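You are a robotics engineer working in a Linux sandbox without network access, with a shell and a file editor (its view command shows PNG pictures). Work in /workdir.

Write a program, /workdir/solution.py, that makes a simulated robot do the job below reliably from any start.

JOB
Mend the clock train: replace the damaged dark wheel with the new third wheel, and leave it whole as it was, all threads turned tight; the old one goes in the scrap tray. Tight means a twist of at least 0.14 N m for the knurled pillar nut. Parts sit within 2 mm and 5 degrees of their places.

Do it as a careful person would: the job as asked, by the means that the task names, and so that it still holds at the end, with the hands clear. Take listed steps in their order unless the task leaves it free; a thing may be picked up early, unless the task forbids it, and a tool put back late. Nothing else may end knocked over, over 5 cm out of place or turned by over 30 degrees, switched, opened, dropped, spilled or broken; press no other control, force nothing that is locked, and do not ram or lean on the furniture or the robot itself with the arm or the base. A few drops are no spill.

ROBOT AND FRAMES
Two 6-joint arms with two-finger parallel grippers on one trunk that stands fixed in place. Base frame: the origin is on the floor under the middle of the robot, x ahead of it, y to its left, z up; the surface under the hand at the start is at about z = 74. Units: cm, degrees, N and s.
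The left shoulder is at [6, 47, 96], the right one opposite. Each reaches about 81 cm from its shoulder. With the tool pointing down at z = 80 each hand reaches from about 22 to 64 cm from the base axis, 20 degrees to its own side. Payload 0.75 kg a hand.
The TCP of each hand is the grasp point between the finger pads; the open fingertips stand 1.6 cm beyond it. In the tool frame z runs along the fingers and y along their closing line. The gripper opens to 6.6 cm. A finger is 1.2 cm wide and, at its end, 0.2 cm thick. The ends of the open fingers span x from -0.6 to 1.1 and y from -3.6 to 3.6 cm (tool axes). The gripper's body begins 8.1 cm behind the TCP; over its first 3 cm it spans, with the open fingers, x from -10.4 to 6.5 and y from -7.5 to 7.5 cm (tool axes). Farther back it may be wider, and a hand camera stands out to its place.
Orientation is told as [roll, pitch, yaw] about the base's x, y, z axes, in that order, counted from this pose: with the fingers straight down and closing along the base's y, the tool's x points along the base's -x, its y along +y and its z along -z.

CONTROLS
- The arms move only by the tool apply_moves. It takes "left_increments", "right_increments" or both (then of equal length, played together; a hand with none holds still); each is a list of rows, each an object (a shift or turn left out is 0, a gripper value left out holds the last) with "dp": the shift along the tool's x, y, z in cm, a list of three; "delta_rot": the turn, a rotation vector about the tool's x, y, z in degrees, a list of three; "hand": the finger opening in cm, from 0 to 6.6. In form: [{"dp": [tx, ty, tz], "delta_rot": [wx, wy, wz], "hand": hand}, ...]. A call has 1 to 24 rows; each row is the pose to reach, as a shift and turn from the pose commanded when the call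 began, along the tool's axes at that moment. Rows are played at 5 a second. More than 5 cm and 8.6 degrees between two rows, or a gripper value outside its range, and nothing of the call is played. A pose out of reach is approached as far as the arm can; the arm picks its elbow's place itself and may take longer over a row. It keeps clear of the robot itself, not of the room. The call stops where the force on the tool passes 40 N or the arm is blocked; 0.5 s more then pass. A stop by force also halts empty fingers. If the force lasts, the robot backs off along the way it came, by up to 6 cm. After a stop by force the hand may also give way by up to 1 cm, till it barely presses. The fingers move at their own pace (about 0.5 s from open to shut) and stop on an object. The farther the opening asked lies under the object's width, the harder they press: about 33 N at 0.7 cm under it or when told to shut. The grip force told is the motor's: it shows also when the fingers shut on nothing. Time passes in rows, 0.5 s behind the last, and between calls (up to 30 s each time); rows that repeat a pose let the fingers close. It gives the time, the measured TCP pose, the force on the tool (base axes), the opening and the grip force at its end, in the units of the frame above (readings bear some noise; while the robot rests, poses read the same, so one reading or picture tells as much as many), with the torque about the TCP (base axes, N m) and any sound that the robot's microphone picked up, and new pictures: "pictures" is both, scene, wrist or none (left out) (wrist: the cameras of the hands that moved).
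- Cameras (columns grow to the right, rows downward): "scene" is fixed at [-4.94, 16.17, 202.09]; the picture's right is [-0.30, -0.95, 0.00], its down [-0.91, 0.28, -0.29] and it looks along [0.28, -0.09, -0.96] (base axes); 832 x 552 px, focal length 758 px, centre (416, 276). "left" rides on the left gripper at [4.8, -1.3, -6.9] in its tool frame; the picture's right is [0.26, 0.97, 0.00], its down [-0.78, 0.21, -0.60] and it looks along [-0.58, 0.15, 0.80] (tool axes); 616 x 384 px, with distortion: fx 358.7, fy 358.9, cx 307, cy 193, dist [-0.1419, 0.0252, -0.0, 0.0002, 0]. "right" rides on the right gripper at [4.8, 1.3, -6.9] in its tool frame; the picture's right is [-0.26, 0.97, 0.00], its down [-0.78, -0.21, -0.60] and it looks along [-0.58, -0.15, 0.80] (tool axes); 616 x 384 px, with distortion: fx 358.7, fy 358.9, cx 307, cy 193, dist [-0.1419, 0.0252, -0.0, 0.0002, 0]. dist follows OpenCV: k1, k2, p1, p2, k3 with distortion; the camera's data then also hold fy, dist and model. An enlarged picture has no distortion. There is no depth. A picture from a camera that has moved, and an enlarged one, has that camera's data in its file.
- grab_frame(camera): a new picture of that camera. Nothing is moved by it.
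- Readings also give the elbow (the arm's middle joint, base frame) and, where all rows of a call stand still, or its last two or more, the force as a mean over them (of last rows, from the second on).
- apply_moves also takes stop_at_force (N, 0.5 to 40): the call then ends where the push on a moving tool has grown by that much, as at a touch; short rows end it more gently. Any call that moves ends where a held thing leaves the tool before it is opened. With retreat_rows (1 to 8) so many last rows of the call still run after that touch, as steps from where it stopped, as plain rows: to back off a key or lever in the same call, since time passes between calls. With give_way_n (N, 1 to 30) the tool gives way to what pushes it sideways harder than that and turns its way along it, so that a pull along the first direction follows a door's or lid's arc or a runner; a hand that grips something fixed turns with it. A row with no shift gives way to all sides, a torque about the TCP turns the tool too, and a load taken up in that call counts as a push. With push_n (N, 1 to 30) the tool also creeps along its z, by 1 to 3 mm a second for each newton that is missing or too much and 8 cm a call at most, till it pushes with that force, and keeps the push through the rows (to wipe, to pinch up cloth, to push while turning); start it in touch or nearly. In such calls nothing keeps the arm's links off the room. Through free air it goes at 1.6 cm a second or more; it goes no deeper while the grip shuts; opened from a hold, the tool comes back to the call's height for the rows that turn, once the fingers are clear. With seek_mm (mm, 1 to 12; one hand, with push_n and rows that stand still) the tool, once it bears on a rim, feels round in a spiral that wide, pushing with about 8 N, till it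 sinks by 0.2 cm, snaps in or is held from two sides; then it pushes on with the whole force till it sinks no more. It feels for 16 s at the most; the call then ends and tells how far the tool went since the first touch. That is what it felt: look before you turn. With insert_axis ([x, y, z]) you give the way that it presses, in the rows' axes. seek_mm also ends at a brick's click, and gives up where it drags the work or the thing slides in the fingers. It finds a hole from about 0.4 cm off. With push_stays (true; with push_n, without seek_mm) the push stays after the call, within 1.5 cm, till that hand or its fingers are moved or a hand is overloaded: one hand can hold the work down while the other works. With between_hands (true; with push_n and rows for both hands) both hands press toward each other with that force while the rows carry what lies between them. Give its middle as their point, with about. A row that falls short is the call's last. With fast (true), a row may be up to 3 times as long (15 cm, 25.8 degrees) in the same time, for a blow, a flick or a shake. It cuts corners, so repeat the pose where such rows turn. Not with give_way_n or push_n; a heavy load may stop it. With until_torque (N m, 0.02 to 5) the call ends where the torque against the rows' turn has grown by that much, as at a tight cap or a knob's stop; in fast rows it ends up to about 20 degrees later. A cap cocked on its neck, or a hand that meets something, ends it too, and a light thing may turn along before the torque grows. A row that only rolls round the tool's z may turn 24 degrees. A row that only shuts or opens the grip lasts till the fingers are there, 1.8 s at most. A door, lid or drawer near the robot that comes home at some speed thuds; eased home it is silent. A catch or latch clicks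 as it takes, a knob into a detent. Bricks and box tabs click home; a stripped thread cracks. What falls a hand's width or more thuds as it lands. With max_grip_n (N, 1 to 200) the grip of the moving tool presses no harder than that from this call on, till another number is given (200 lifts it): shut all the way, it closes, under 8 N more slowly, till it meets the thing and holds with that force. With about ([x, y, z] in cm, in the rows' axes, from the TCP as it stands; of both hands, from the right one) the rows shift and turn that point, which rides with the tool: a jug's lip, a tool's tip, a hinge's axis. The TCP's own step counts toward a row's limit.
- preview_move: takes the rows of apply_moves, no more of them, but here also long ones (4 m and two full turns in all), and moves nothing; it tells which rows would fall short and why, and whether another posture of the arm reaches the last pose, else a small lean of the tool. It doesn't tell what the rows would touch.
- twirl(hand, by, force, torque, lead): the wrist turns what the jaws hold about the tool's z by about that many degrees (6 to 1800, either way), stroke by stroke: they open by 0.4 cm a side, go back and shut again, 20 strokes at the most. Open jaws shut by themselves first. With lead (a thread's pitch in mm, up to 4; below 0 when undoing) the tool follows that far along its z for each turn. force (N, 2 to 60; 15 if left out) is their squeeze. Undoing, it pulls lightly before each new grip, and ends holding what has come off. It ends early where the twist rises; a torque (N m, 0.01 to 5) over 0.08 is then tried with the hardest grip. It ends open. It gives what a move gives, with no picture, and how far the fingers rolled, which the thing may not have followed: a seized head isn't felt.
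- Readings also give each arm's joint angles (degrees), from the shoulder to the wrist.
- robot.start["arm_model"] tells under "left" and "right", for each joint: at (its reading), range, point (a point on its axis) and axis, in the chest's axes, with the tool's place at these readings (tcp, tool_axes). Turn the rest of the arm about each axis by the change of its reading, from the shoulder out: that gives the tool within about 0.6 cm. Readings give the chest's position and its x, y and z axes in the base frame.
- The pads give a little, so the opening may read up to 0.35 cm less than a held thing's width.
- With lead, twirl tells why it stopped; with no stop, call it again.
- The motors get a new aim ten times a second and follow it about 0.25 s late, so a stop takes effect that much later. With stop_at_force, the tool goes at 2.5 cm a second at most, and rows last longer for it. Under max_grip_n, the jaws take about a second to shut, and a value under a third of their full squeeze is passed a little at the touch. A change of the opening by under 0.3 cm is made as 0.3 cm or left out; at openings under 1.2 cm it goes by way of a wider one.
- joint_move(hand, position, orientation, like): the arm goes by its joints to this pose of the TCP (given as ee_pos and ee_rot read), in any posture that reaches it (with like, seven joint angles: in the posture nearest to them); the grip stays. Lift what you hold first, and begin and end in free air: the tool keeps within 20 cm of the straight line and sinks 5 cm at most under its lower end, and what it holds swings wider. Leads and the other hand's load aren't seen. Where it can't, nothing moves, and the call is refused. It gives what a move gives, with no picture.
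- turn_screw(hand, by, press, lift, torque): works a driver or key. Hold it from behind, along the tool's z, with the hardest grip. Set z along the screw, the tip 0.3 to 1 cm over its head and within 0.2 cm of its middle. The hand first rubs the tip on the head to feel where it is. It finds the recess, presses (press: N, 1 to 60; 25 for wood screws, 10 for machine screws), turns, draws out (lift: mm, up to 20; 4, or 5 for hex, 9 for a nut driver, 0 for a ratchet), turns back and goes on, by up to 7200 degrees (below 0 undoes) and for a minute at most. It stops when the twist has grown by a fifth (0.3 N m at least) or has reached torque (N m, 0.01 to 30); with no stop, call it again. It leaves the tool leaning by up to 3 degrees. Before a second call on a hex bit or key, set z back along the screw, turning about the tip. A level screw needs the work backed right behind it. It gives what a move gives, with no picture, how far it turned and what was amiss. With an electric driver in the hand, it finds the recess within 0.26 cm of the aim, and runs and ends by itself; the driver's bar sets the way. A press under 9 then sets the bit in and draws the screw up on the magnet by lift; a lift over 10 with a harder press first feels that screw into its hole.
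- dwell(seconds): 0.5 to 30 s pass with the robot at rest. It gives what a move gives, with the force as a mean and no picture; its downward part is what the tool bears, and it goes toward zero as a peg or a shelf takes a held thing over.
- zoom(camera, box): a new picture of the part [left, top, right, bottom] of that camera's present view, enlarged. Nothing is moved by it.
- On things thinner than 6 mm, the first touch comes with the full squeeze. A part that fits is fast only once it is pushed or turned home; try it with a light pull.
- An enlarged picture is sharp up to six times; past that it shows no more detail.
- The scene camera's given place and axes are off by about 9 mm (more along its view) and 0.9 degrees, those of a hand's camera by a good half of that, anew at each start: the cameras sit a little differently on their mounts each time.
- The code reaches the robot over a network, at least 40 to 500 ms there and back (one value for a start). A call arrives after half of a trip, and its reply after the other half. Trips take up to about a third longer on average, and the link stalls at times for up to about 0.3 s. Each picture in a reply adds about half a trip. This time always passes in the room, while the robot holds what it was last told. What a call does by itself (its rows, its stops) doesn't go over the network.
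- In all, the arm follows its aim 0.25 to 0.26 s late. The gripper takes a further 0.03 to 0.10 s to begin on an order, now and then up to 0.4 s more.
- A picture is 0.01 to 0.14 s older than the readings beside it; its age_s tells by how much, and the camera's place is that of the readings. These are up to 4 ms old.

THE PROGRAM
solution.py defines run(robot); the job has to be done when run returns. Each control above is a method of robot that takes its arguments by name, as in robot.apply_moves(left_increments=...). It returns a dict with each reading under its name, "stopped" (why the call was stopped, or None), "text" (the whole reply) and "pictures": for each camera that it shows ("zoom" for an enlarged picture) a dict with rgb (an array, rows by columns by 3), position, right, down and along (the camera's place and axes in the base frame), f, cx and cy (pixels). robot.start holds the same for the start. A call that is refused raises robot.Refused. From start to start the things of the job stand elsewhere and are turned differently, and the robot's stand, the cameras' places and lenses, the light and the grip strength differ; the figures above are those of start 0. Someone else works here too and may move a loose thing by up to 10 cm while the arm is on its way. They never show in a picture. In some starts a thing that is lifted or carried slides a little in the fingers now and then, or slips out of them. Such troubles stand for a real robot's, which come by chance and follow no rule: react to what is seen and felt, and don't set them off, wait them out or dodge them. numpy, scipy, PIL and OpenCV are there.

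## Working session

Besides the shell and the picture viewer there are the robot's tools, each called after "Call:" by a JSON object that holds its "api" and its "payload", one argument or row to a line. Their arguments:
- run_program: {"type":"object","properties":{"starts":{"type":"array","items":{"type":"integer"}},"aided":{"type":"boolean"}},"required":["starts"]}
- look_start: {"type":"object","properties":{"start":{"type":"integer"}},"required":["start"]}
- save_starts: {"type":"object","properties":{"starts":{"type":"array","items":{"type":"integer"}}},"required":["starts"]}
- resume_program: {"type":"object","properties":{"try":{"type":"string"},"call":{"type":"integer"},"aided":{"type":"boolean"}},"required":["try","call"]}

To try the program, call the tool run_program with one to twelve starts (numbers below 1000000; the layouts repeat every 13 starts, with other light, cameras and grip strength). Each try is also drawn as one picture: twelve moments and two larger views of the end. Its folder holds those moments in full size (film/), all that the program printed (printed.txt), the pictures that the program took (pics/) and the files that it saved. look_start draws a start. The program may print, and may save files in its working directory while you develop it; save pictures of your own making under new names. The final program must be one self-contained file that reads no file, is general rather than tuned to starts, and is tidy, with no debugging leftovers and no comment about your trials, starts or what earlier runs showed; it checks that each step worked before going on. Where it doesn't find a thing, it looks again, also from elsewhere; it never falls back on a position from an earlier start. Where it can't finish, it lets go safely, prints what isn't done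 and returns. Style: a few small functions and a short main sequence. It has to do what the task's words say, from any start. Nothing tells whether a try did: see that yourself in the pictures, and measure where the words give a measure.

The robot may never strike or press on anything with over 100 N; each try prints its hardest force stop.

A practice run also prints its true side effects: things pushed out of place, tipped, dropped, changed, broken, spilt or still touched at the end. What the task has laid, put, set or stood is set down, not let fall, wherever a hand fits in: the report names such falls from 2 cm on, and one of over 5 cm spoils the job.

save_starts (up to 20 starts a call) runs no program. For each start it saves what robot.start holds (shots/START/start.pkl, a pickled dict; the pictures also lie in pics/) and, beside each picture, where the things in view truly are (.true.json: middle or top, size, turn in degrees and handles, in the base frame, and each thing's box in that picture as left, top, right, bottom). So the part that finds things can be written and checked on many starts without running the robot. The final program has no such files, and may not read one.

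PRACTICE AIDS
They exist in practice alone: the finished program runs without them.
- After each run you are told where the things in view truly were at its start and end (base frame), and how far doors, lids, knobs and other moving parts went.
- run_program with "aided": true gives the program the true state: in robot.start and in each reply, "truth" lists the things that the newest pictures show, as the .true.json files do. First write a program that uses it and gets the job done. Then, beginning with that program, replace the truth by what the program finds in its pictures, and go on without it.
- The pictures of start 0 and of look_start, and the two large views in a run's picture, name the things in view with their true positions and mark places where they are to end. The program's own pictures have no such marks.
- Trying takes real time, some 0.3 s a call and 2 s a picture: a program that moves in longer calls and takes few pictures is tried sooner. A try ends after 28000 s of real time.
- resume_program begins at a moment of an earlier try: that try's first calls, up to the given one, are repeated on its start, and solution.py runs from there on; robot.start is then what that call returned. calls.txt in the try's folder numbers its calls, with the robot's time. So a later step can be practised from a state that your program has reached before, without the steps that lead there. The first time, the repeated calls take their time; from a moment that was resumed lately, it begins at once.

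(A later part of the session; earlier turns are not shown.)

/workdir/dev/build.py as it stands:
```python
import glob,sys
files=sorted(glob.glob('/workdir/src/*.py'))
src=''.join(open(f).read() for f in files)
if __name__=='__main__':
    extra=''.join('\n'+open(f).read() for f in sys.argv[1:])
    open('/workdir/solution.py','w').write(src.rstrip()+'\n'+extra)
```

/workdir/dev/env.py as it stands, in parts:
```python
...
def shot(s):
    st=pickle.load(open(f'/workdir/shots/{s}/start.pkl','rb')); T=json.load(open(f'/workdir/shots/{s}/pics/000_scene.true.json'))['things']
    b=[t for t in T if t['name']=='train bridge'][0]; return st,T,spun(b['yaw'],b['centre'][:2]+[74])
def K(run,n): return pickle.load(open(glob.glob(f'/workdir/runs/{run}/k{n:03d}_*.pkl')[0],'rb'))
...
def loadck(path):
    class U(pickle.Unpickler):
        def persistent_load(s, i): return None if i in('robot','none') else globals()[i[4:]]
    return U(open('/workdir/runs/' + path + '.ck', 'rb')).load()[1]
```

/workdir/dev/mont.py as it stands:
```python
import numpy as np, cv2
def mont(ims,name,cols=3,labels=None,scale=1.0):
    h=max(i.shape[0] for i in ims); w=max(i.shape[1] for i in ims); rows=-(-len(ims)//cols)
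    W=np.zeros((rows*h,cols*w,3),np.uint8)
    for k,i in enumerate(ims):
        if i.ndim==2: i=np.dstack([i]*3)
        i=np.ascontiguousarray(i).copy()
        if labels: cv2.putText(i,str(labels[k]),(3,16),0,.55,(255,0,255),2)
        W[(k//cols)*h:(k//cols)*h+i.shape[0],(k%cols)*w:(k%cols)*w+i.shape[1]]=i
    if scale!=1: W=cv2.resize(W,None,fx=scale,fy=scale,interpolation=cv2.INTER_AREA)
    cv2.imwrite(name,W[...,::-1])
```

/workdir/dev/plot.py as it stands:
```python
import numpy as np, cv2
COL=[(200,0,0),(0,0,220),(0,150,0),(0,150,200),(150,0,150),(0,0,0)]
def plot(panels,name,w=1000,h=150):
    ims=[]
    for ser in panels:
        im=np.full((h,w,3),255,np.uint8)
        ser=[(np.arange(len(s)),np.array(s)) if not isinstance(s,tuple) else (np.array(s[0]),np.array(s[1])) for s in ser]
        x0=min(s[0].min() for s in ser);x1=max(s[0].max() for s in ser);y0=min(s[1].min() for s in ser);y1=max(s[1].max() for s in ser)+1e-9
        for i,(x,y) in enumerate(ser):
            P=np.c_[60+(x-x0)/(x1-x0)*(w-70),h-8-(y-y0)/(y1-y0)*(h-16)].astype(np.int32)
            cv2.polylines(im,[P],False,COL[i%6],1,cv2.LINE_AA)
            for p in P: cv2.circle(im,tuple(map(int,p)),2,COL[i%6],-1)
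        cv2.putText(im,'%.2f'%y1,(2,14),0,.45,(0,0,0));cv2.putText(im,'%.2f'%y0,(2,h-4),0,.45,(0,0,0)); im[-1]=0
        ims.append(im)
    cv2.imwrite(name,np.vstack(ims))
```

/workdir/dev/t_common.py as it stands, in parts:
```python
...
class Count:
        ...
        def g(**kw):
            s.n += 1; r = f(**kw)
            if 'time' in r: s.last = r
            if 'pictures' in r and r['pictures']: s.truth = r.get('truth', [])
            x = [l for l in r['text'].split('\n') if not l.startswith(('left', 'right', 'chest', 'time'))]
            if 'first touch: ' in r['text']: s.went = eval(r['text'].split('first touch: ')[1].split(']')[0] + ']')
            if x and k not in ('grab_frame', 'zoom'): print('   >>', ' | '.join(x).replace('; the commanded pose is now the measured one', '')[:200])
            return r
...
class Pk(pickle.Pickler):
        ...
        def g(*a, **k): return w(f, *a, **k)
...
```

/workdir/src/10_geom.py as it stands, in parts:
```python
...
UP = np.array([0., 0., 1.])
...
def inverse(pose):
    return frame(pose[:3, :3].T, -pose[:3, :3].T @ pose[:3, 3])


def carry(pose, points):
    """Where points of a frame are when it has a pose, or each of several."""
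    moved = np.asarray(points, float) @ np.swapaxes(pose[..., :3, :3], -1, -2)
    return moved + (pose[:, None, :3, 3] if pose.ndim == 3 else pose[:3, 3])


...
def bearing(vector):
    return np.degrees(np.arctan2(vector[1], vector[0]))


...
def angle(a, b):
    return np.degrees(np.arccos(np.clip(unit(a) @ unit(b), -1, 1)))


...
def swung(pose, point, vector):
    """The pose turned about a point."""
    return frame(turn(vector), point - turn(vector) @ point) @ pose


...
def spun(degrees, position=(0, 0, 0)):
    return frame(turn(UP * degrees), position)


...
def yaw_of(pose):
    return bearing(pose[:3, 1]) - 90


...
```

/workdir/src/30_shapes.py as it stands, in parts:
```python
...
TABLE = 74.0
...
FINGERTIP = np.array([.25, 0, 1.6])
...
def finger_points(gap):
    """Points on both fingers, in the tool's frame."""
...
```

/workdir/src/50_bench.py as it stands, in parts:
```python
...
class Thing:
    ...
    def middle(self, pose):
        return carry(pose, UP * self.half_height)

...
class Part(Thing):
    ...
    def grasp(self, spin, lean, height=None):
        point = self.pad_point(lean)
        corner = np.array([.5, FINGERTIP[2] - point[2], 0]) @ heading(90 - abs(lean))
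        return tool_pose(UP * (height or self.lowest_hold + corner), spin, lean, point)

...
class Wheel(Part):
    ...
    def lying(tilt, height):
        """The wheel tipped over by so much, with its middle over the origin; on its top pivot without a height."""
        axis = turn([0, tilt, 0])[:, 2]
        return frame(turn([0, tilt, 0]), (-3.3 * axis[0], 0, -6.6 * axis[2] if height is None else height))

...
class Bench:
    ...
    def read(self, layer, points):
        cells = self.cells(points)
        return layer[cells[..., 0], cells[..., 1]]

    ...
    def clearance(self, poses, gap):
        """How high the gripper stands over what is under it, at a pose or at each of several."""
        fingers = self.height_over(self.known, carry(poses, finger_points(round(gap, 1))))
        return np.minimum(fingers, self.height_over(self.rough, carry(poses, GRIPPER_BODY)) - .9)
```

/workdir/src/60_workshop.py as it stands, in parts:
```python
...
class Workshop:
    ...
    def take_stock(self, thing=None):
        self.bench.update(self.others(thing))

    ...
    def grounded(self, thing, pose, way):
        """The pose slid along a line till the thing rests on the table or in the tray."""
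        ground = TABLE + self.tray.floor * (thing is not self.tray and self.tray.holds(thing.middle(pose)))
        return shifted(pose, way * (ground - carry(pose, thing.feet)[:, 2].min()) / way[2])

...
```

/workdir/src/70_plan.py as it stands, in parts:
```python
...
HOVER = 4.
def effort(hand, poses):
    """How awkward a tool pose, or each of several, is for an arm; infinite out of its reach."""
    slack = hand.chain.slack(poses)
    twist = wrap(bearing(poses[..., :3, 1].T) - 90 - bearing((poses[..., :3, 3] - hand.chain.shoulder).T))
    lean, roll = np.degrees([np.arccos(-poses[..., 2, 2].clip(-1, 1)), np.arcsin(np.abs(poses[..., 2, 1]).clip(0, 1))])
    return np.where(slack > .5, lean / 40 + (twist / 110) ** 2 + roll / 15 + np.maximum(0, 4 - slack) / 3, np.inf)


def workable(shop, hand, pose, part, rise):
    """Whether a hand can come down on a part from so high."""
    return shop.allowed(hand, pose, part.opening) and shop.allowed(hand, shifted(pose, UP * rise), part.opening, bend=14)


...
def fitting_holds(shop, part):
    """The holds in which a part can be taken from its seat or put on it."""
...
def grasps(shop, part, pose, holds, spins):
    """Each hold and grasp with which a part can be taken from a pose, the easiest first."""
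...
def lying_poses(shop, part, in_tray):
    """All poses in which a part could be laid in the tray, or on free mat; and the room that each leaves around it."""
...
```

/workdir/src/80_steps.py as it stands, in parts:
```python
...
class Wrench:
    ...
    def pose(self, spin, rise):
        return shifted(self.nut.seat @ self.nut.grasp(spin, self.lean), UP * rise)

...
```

View /tmp/a.png

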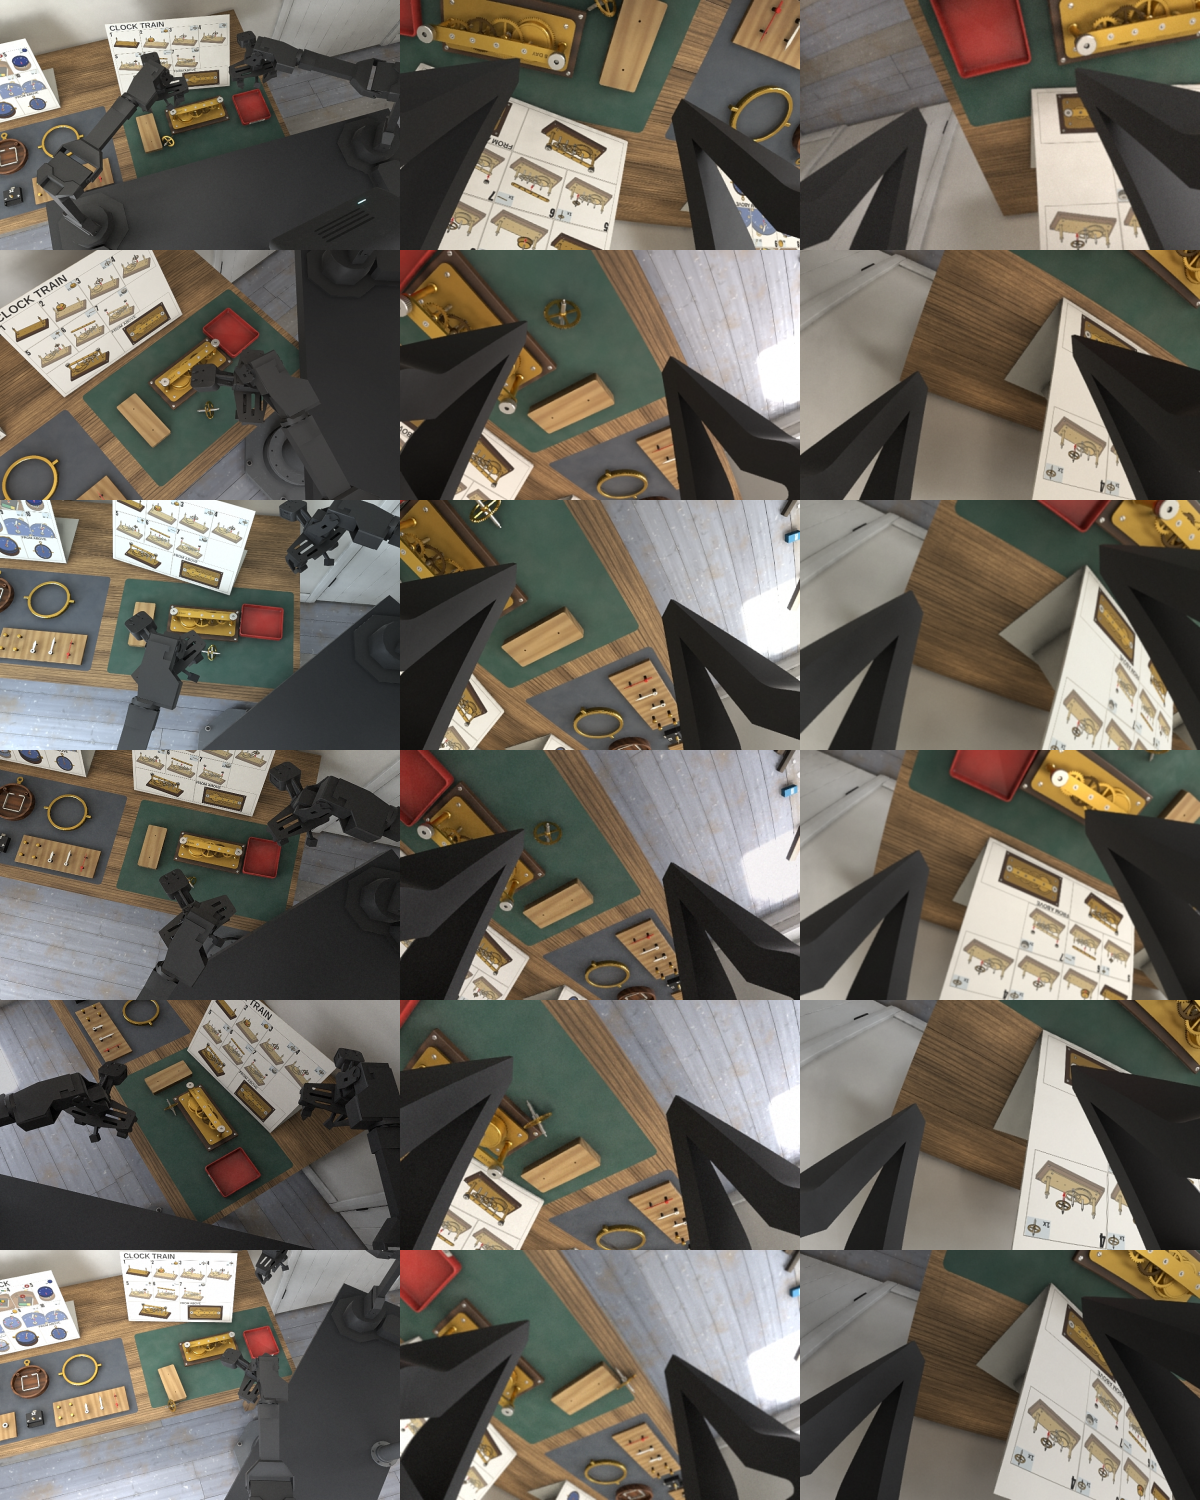

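```bash
cd /workdir && cat > /tmp/a.py <<'E'
exec(open('/workdir/dev/env.py').read())
def why(w,hand,part,grasp,holds):
    w.take_stock(part); lying,rooms=lying_poses(w,part,False)
    dr=np.min([e+effort(o,lying@part.grasp(hf,l,h)) for e,o,l,h in holds for hf in (0,180)],0)
    poses=np.concatenate([lying@spun(hf-yaw_of(grasp)) for hf in (0,180)])
    tips=carry(poses@grasp,finger_points(part.opening))[...,2].min(1); poses[:,2,3]+=np.clip(TABLE-tips,0,1)
    ef=effort(hand,poses@grasp)+np.tile(dr,2); ok=np.flatnonzero(np.isfinite(ef)); cl=w.bench.clearance(poses[ok]@grasp,part.opening); c=ok[cl>-.1]
    wk=[i for i in c if workable(w,hand,poses[i]@grasp,part,HOVER)]
    rg=[i for i in wk if any(grasps(w,part,lying[i%len(lying)],holds,(0,180)))]
    print('lying',len(lying),'finite',len(ok),'clear',len(c),'workable',len(wk),'regrasp',len(rg), 'best clearance %.2f'%cl.max())
w=loadck('024_start24/take_out1'); b=w.parts[2]; holds=fitting_holds(w,b); print([(round(h[0],1),h[1].side,h[2]) for h in holds])
k=K('024_start24',14); h=[h for h in w.hands if h.side==k['side']][0]; b.fitted=False; h.part=b; h.hold=k['hold']
why(w,h,b,inverse(k['hold']),holds); why(w,h,b,b.grasp(0,0),holds); print([p.pose[:3,3] for p in w.parts],w.movement.pose[:3,3])
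print('--23'); w=loadck('024_start23/scrap4'); n=w.parts[5]; holds=fitting_holds(w,n); print([(round(h[0],1),h[1].side,h[2]) for h in holds])
k=K('024_start23',31); h=[h for h in w.hands if h.side==k['side']][0]; h.part=n; g=inverse(k['hold']); print('lean rel',angle(g[:3,2],-UP),'tool lean',angle(k['pose'][:3,2],-UP))
why(w,h,n,g,holds)
for t in (-8,-4,4,8): why(w,h,n,swung(g,carry(g,FINGERTIP),g[:3,1]*t),holds)
print('--14'); w=loadck('024_start14/fit5'); e=w.parts[3]; holds=fitting_holds(w,e); print([(round(h[0],1),h[1].side,h[2]) for h in holds])
for i in (36,42,48,54):
    k=K('024_start14',i); p=w.grounded(e,k['fitpose'],UP); w.take_stock(e)
    print(i,e.middle(p),bearing(p[:3,2]),angle(p[:3,2],UP),len(list(grasps(w,e,p,holds,e.spins))),[ (hd[1].side,hd[2],round(float(max(w.bench.clearance(p@e.grasp(s,hd[2]),1.6) for s in e.spins if effort(hd[1],p@e.grasp(s,hd[2]))<np.inf)),2)) for hd in holds if any(effort(hd[1],p@e.grasp(s,hd[2]))<np.inf for s in e.spins)])
E
python3 /tmp/a.py
```

```text
[(np.float64(0.1), 'left', 0), (np.float64(0.9), 'right', 12), (np.float64(0.9), 'left', 12), (np.float64(1.7), 'right', 24), (np.float64(1.7), 'left', 24)]
lying 376 finite 476 clear 412 workable 82 regrasp 82 best clearance 0.00
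lying 376 finite 476 clear 412 workable 80 regrasp 80 best clearance 0.05
[array([27., 11., 74.]), array([27. , -5.5, 74. ]), array([37.71,  2.86, 81.6 ]), array([37.75, -2.72, 75.6 ]), array([37.73,  0.11, 75.6 ]), array([44.2 ,  7.07, 74.07])] [37.71  2.86 74.  ]
--23
[(np.float64(1.0), 'right', 27), (np.float64(1.7), 'right', 34), (np.float64(1.8), 'right', 20)]
lean rel 88.41260241823163 tool lean 35.16838201036737
lying 959 finite 689 clear 90 workable 65 regrasp 3 best clearance 0.26
lying 959 finite 667 clear 1 workable 1 regrasp 0 best clearance 0.20
lying 959 finite 679 clear 2 workable 2 regrasp 0 best clearance 0.23
lying 959 finite 702 clear 113 workable 86 regrasp 5 best clearance 0.29
lying 959 finite 713 clear 131 workable 118 regrasp 12 best clearance 0.32
--14
[(np.float64(0.8), 'right', 27), (np.float64(0.8), 'left', 27), (np.float64(1.5), 'right', 34), (np.float64(1.5), 'left', 34), (np.float64(1.6), 'right', 20), (np.float64(1.6), 'left', 20)]
36 [49.77 27.55 75.33] -90.33080623350209 73.90784021839481 2 [('left', 27, 0.55), ('left', 34, 1.45), ('left', 20, -1.34)]
42 [49.86  9.19 75.31] 73.25993436992285 73.01439431945091 0 [('left', 27, -2.32), ('left', 34, -0.46), ('left', 20, -5.29)]
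48 [49.39 16.88 75.32] 93.69766310650274 73.30339747454195 0 [('left', 27, -2.14), ('left', 34, -0.25), ('left', 20, -3.8)]
54 [47.9   6.42 75.31] 94.53214037222058 73.27192875332281 2 [('left', 27, -1.38), ('left', 34, 0.41), ('left', 20, -3.16)]
```

```bash
cd /workdir && cat > /tmp/a.py <<'E'
exec(open('/workdir/dev/env.py').read())
import re
for s in (13,14,15,16,19,20,21,22,23,25):
    w=loadck(f'024_start{s}/take_out3'); e=w.parts[3]; L=open(f'runs/024_start{s}/log.txt').read()
    m=re.findall(r'spot k(\d+) escape wheel (\w+) \[(.*?)\] az (\S+) tilt (\S+) sup (\S+)',L)
    st,T,M=shot(s); W=w.movement.pose@inverse(M)
    W=min((W,w.movement.pose@spun(180)@inverse(M)),key=lambda W:abs(bearing(W[:3,0])))
    k=K(f'024_start{s}',int(m[0][0])); t=[t for t in k['truth'] if 'escape' in t['name']]
    print(s,'plan',e.middle(e.pose),'az %.0f'%bearing(e.pose[:3,2]),'truth',carry(W,t[0]['centre']) if t else None,t[0]['tilt'] if t else '',[(x[3],x[4],x[5]) for x in m if x[1]=='True'][:3])
E
python3 /tmp/a.py; for s in 13 25 16; do sed -n '/== fit new/,/== fit train/p' runs/024_start$s/log.txt | grep -v "sight\|spot\|CHECK" | cut -c1-165 | head -24; done
```

```text
13 plan [48.   12.5  75.25] az 90 truth [48.22 12.18 75.2 ] 71 [('89', '73', '0.77'), ('90', '73', '0.81')]
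14 plan [49.5  27.5  75.25] az -90 truth [49.5  27.48 75.2 ] 71 [('-62', '122', '0.73'), ('-90', '74', '0.77'), ('-91', '74', '0.79')]
15 plan [ 28.5  -14.5   75.25] az 29 truth [ 28.43 -14.38  75.2 ] 71 [('-167', '61', '0.51')]
16 plan [ 25.5  -13.    75.25] az 45 truth [ 22.25 -12.29  75.2 ] 70 [('101', '74', '0.74'), ('101', '74', '0.74'), ('101', '66', '0.54')]
19 plan [ 22.5  -16.    75.25] az 61 truth [ 22.27 -16.25  75.2 ] 71 [('61', '73', '0.76'), ('60', '73', '0.72')]
20 plan [ 33.   -17.5   75.25] az 89 truth [ 33.03 -17.73  75.2 ] 71 [('91', '70', '0.72'), ('89', '73', '0.68')]
21 plan [40.5  -7.   75.25] az -150 truth [40.88 -6.68 75.2 ] 71 [('-137', '126', '0.61'), ('-137', '125', '0.63'), ('-137', '125', '0.60')]
22 plan [ 25.5  -16.    75.25] az 30 truth [ 25.43 -16.12  75.2 ] 71 [('31', '74', '0.70'), ('31', '73', '0.65')]
23 plan [ 28.5  -13.    75.25] az 30 truth [ 28.56 -13.08  75.2 ] 71 [('26', '73', '0.73')]
25 plan [46.5  -5.5  75.25] az 89 truth [46.71 -5.83 75.2 ] 71 [('86', '72', '0.67'), ('87', '74', '0.80')]
== fit new wheel t 316.5 12:37
  settle True [-0.01  0.03  0.06] [-0.13 -0.19  0.12] dt 0.8
  gauge True [ 0.21 -0.01  0.14 -0.12  4.8  -0.25] at [-3.73 -0.01  3.98] sup 0.80 n 65 tilt 57.7 err(tool) [-0.19  0.1   0.23] tilt 61
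  gauge True [-0.04  0.03 -0.08 -0.1  -1.14 -0.15] at [-3.76  0.02  3.9 ] sup 0.85 n 67 tilt 60.2 err(tool) [-0.25  0.01  0.26] tilt 62
  settle True [ 0.06 -0.05 -0.06] [-0.36  0.21  0.09] dt 0.0
  gauge True [ 0.03  0.04 -0.12 -0.46  0.04  0.11] at [2.32 0.04 5.42] sup 0.89 n 134 tilt 61.4 err(tool) [-0.   -0.05  0.26] tilt 60
  gauge True [ 0.02 -0.    0.05 -0.02  0.65  0.03] at [2.34 0.04 5.47] sup 0.64 n 96 tilt 1.1 err(tool) [0.   0.07 0.24] tilt 1
  gauge False [0. 0. 0. 0. 0. 0.] at [2.34 0.04 5.47] sup 0.26 n 39 tilt 0.2 err(tool) [-0.02  0.03  0.13] tilt 2
  settle False [-0.01 -0.04  0.09] [ 0.15  0.17 -0.4 ] dt 4.4
 PECK k37 aim [-0.  0.  0.] is [-0.36  0.3   0.74] rise 0.74 err(tool) [ 0.03 -0.07  0.14] tilt 1
  gauge False [0. 0. 0. 0. 0. 0.] at [2.34 0.04 5.47] sup 0.26 n 38 tilt 0.2 err(tool) [ 0.06 -0.04  0.17] tilt 1
  settle False [-0.05 -0.06 -0.07] [-0.14  0.21  0.  ] dt 4.2
 PECK k39 aim [ 0.01 -0.13  0.14] is [ 0.05 -0.1   0.13] rise -0.01 err(tool) [ 0.06 -0.    0.11] tilt 1
== fit escape wheel t 393.5 12:40
  settle True [-0.01 -0.09 -0.02] [ 0.09 -0.11 -0.07] dt 0.0
  gauge True [-0.13 -0.08  0.25  0.87 -0.02 -0.6 ] at [ 3.06 -0.08  6.11] sup 0.71 n 93 tilt 72.6 err(tool) [ 0.22  0.08 -0.06] tilt 71
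  gauge False [0. 0. 0. 0. 0. 0.] at [ 3.06 -0.08  6.11] sup 0.22 n 30 tilt 0.3 err(tool) [ 0.07 -0.01 -0.07] tilt 2
  gauge False [0. 0. 0. 0. 0. 0.] at [ 3.06 -0.08  6.11] sup 0.35 n 46 tilt 0.1 err(tool) [ 0.06  0.   -0.02] tilt 2
  settle False [ 0.03 -0.2   0.17] [-0.35 -0.3  -0.29] dt 4.4
 PECK k45 aim [-0.  0.  0.] is [0.09 0.02 0.04] rise 0.04 err(tool) [0.05 0.05 0.02] tilt 1
== fit train bridge t 433.3 12:41
== fit new wheel t 344.3 12:38
  settle True [ 0.05  0.09 -0.1 ] [ 0.23 -0.   -0.06] dt 0.0
  gauge True [ 0.03  0.   -0.2  -0.02 -0.3   0.01] at [-3.07  0.    4.48] sup 0.84 n 81 tilt 61.2 err(tool) [-0.23  0.07  0.31] tilt 61
  gauge True [-0.03  0.02  0.02 -0.04 -0.62 -0.07] at [-3.1   0.02  4.49] sup 0.93 n 90 tilt 60.0 err(tool) [-0.13  0.    0.23] tilt 59
  settle True [ 0.01 -0.1  -0.04] [-0.13  0.13 -0.18] dt 0.0
  gauge True [ 0.02  0.03 -0.07 -0.34  0.01  0.17] at [2.28 0.03 5.43] sup 0.90 n 137 tilt 61.1 err(tool) [-0.02 -0.02  0.22] tilt 60
  gauge True [-0.05  0.01  0.03 -0.2  -0.36 -0.01] at [2.23 0.04 5.47] sup 0.87 n 132 tilt 0.2 err(tool) [0.02 0.07 0.23] tilt 1
  gauge False [0. 0. 0. 0. 0. 0.] at [2.23 0.04 5.47] sup 0.25 n 38 tilt 0.2 err(tool) [-0.01  0.06  0.21] tilt 1
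  settle False [-0.05 -0.03 -0.05] [-0.05  0.23  0.02] dt 5.8
 PECK k47 aim [-0.  0.  0.] is [-0.19  0.24  0.8 ] rise 0.80 err(tool) [-0.02  0.04  0.23] tilt 1
  gauge False [0. 0. 0. 0. 0. 0.] at [2.23 0.04 5.47] sup 0.22 n 33 tilt 0.4 err(tool) [0.04 0.08 0.23] tilt 1
  settle False [ 0.04  0.07 -0.07] [ 0.2  -0.1   0.21] dt 5.8
 PECK k49 aim [ 0.07 -0.16  0.2 ] is [ 0.1  -0.11  0.22] rise 0.02 err(tool) [0.07 0.03 0.22] tilt 1
== fit escape wheel t 456.6 12:42
  settle True [0.06 0.04 0.01] [0.14 0.13 0.22] dt 0.0
  gauge True [-0.08  0.02  0.06  0.03  0.48 -0.07] at [3.14 0.02 5.99] sup 0.71 n 99 tilt 73.9 err(tool) [0.1  0.05 0.03] tilt 71
  gauge True [-0.14 -0.1  -0.    0.62 -0.76 -0.37] at [ 3.   -0.08  5.99] sup 0.44 n 59 tilt 1.0 err(tool) [0.22 0.06 0.12] tilt 3
  gauge False [0. 0. 0. 0. 0. 0.] at [ 3.   -0.08  5.99] sup 0.33 n 46 tilt 0.4 err(tool) [0.08 0.03 0.08] tilt 2
  settle False [ 0.01 -0.04  0.1 ] [-0.12 -0.07  0.09] dt 6.0
 PECK k55 aim [ 0. -0.  0.] is [0.13 0.22 0.15] rise 0.15 err(tool) [0.25 0.05 0.  ] tilt 1
== fit train bridge t 503.2 12:45
== fit new wheel t 388.8 12:42
  settle False [ 0.16 -0.04  0.13] [0.01 0.04 0.01] dt 3.2
  gauge True [ 0.11 -0.03  0.11  0.26 -0.25 -0.07] at [ 2.   -0.03  5.95] sup 0.71 n 101 tilt 59.3 err(tool) [ 0.33 -0.01  0.  ] tilt 59
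  gauge True [ 0.05  0.04 -0.13 -0.26  0.5   0.18] at [2.04 0.02 5.82] sup 0.74 n 109 tilt 1.6 err(tool) [ 0.03 -0.01  0.18] tilt 1
  gauge False [0. 0. 0. 0. 0. 0.] at [2.04 0.02 5.82] sup 0.15 n 20 tilt 0.3 err(tool) [0.01 0.01 0.2 ] tilt 1
  settle False [0.12 0.13 0.07] [ 0.42 -0.19  0.17] dt 5.9
 PECK k35 aim [0. 0. 0.] is [-0.33  0.08  0.81] rise 0.81 err(tool) [ 0.1  -0.01  0.18] tilt 1
  gauge False [0. 0. 0. 0. 0. 0.] at [2.04 0.02 5.82] sup 0.16 n 22 tilt 0.2 err(tool) [0.1  0.03 0.17] tilt 1
  settle False [-0.04 -0.08  0.05] [ 0.03  0.08 -0.3 ] dt 5.8
 PECK k37 aim [ 0.05 -0.15  0.21] is [-0.11 -0.05  0.2 ] rise -0.01 err(tool) [ 0.06 -0.06  0.2 ] tilt 1
== fit escape wheel t 453.2 12:45
Stopped: the escape wheel could not be picked up. Not done: fit the escape wheel, fit the train bridge, fit the second pillar nut, fit the first pillar nut.
```

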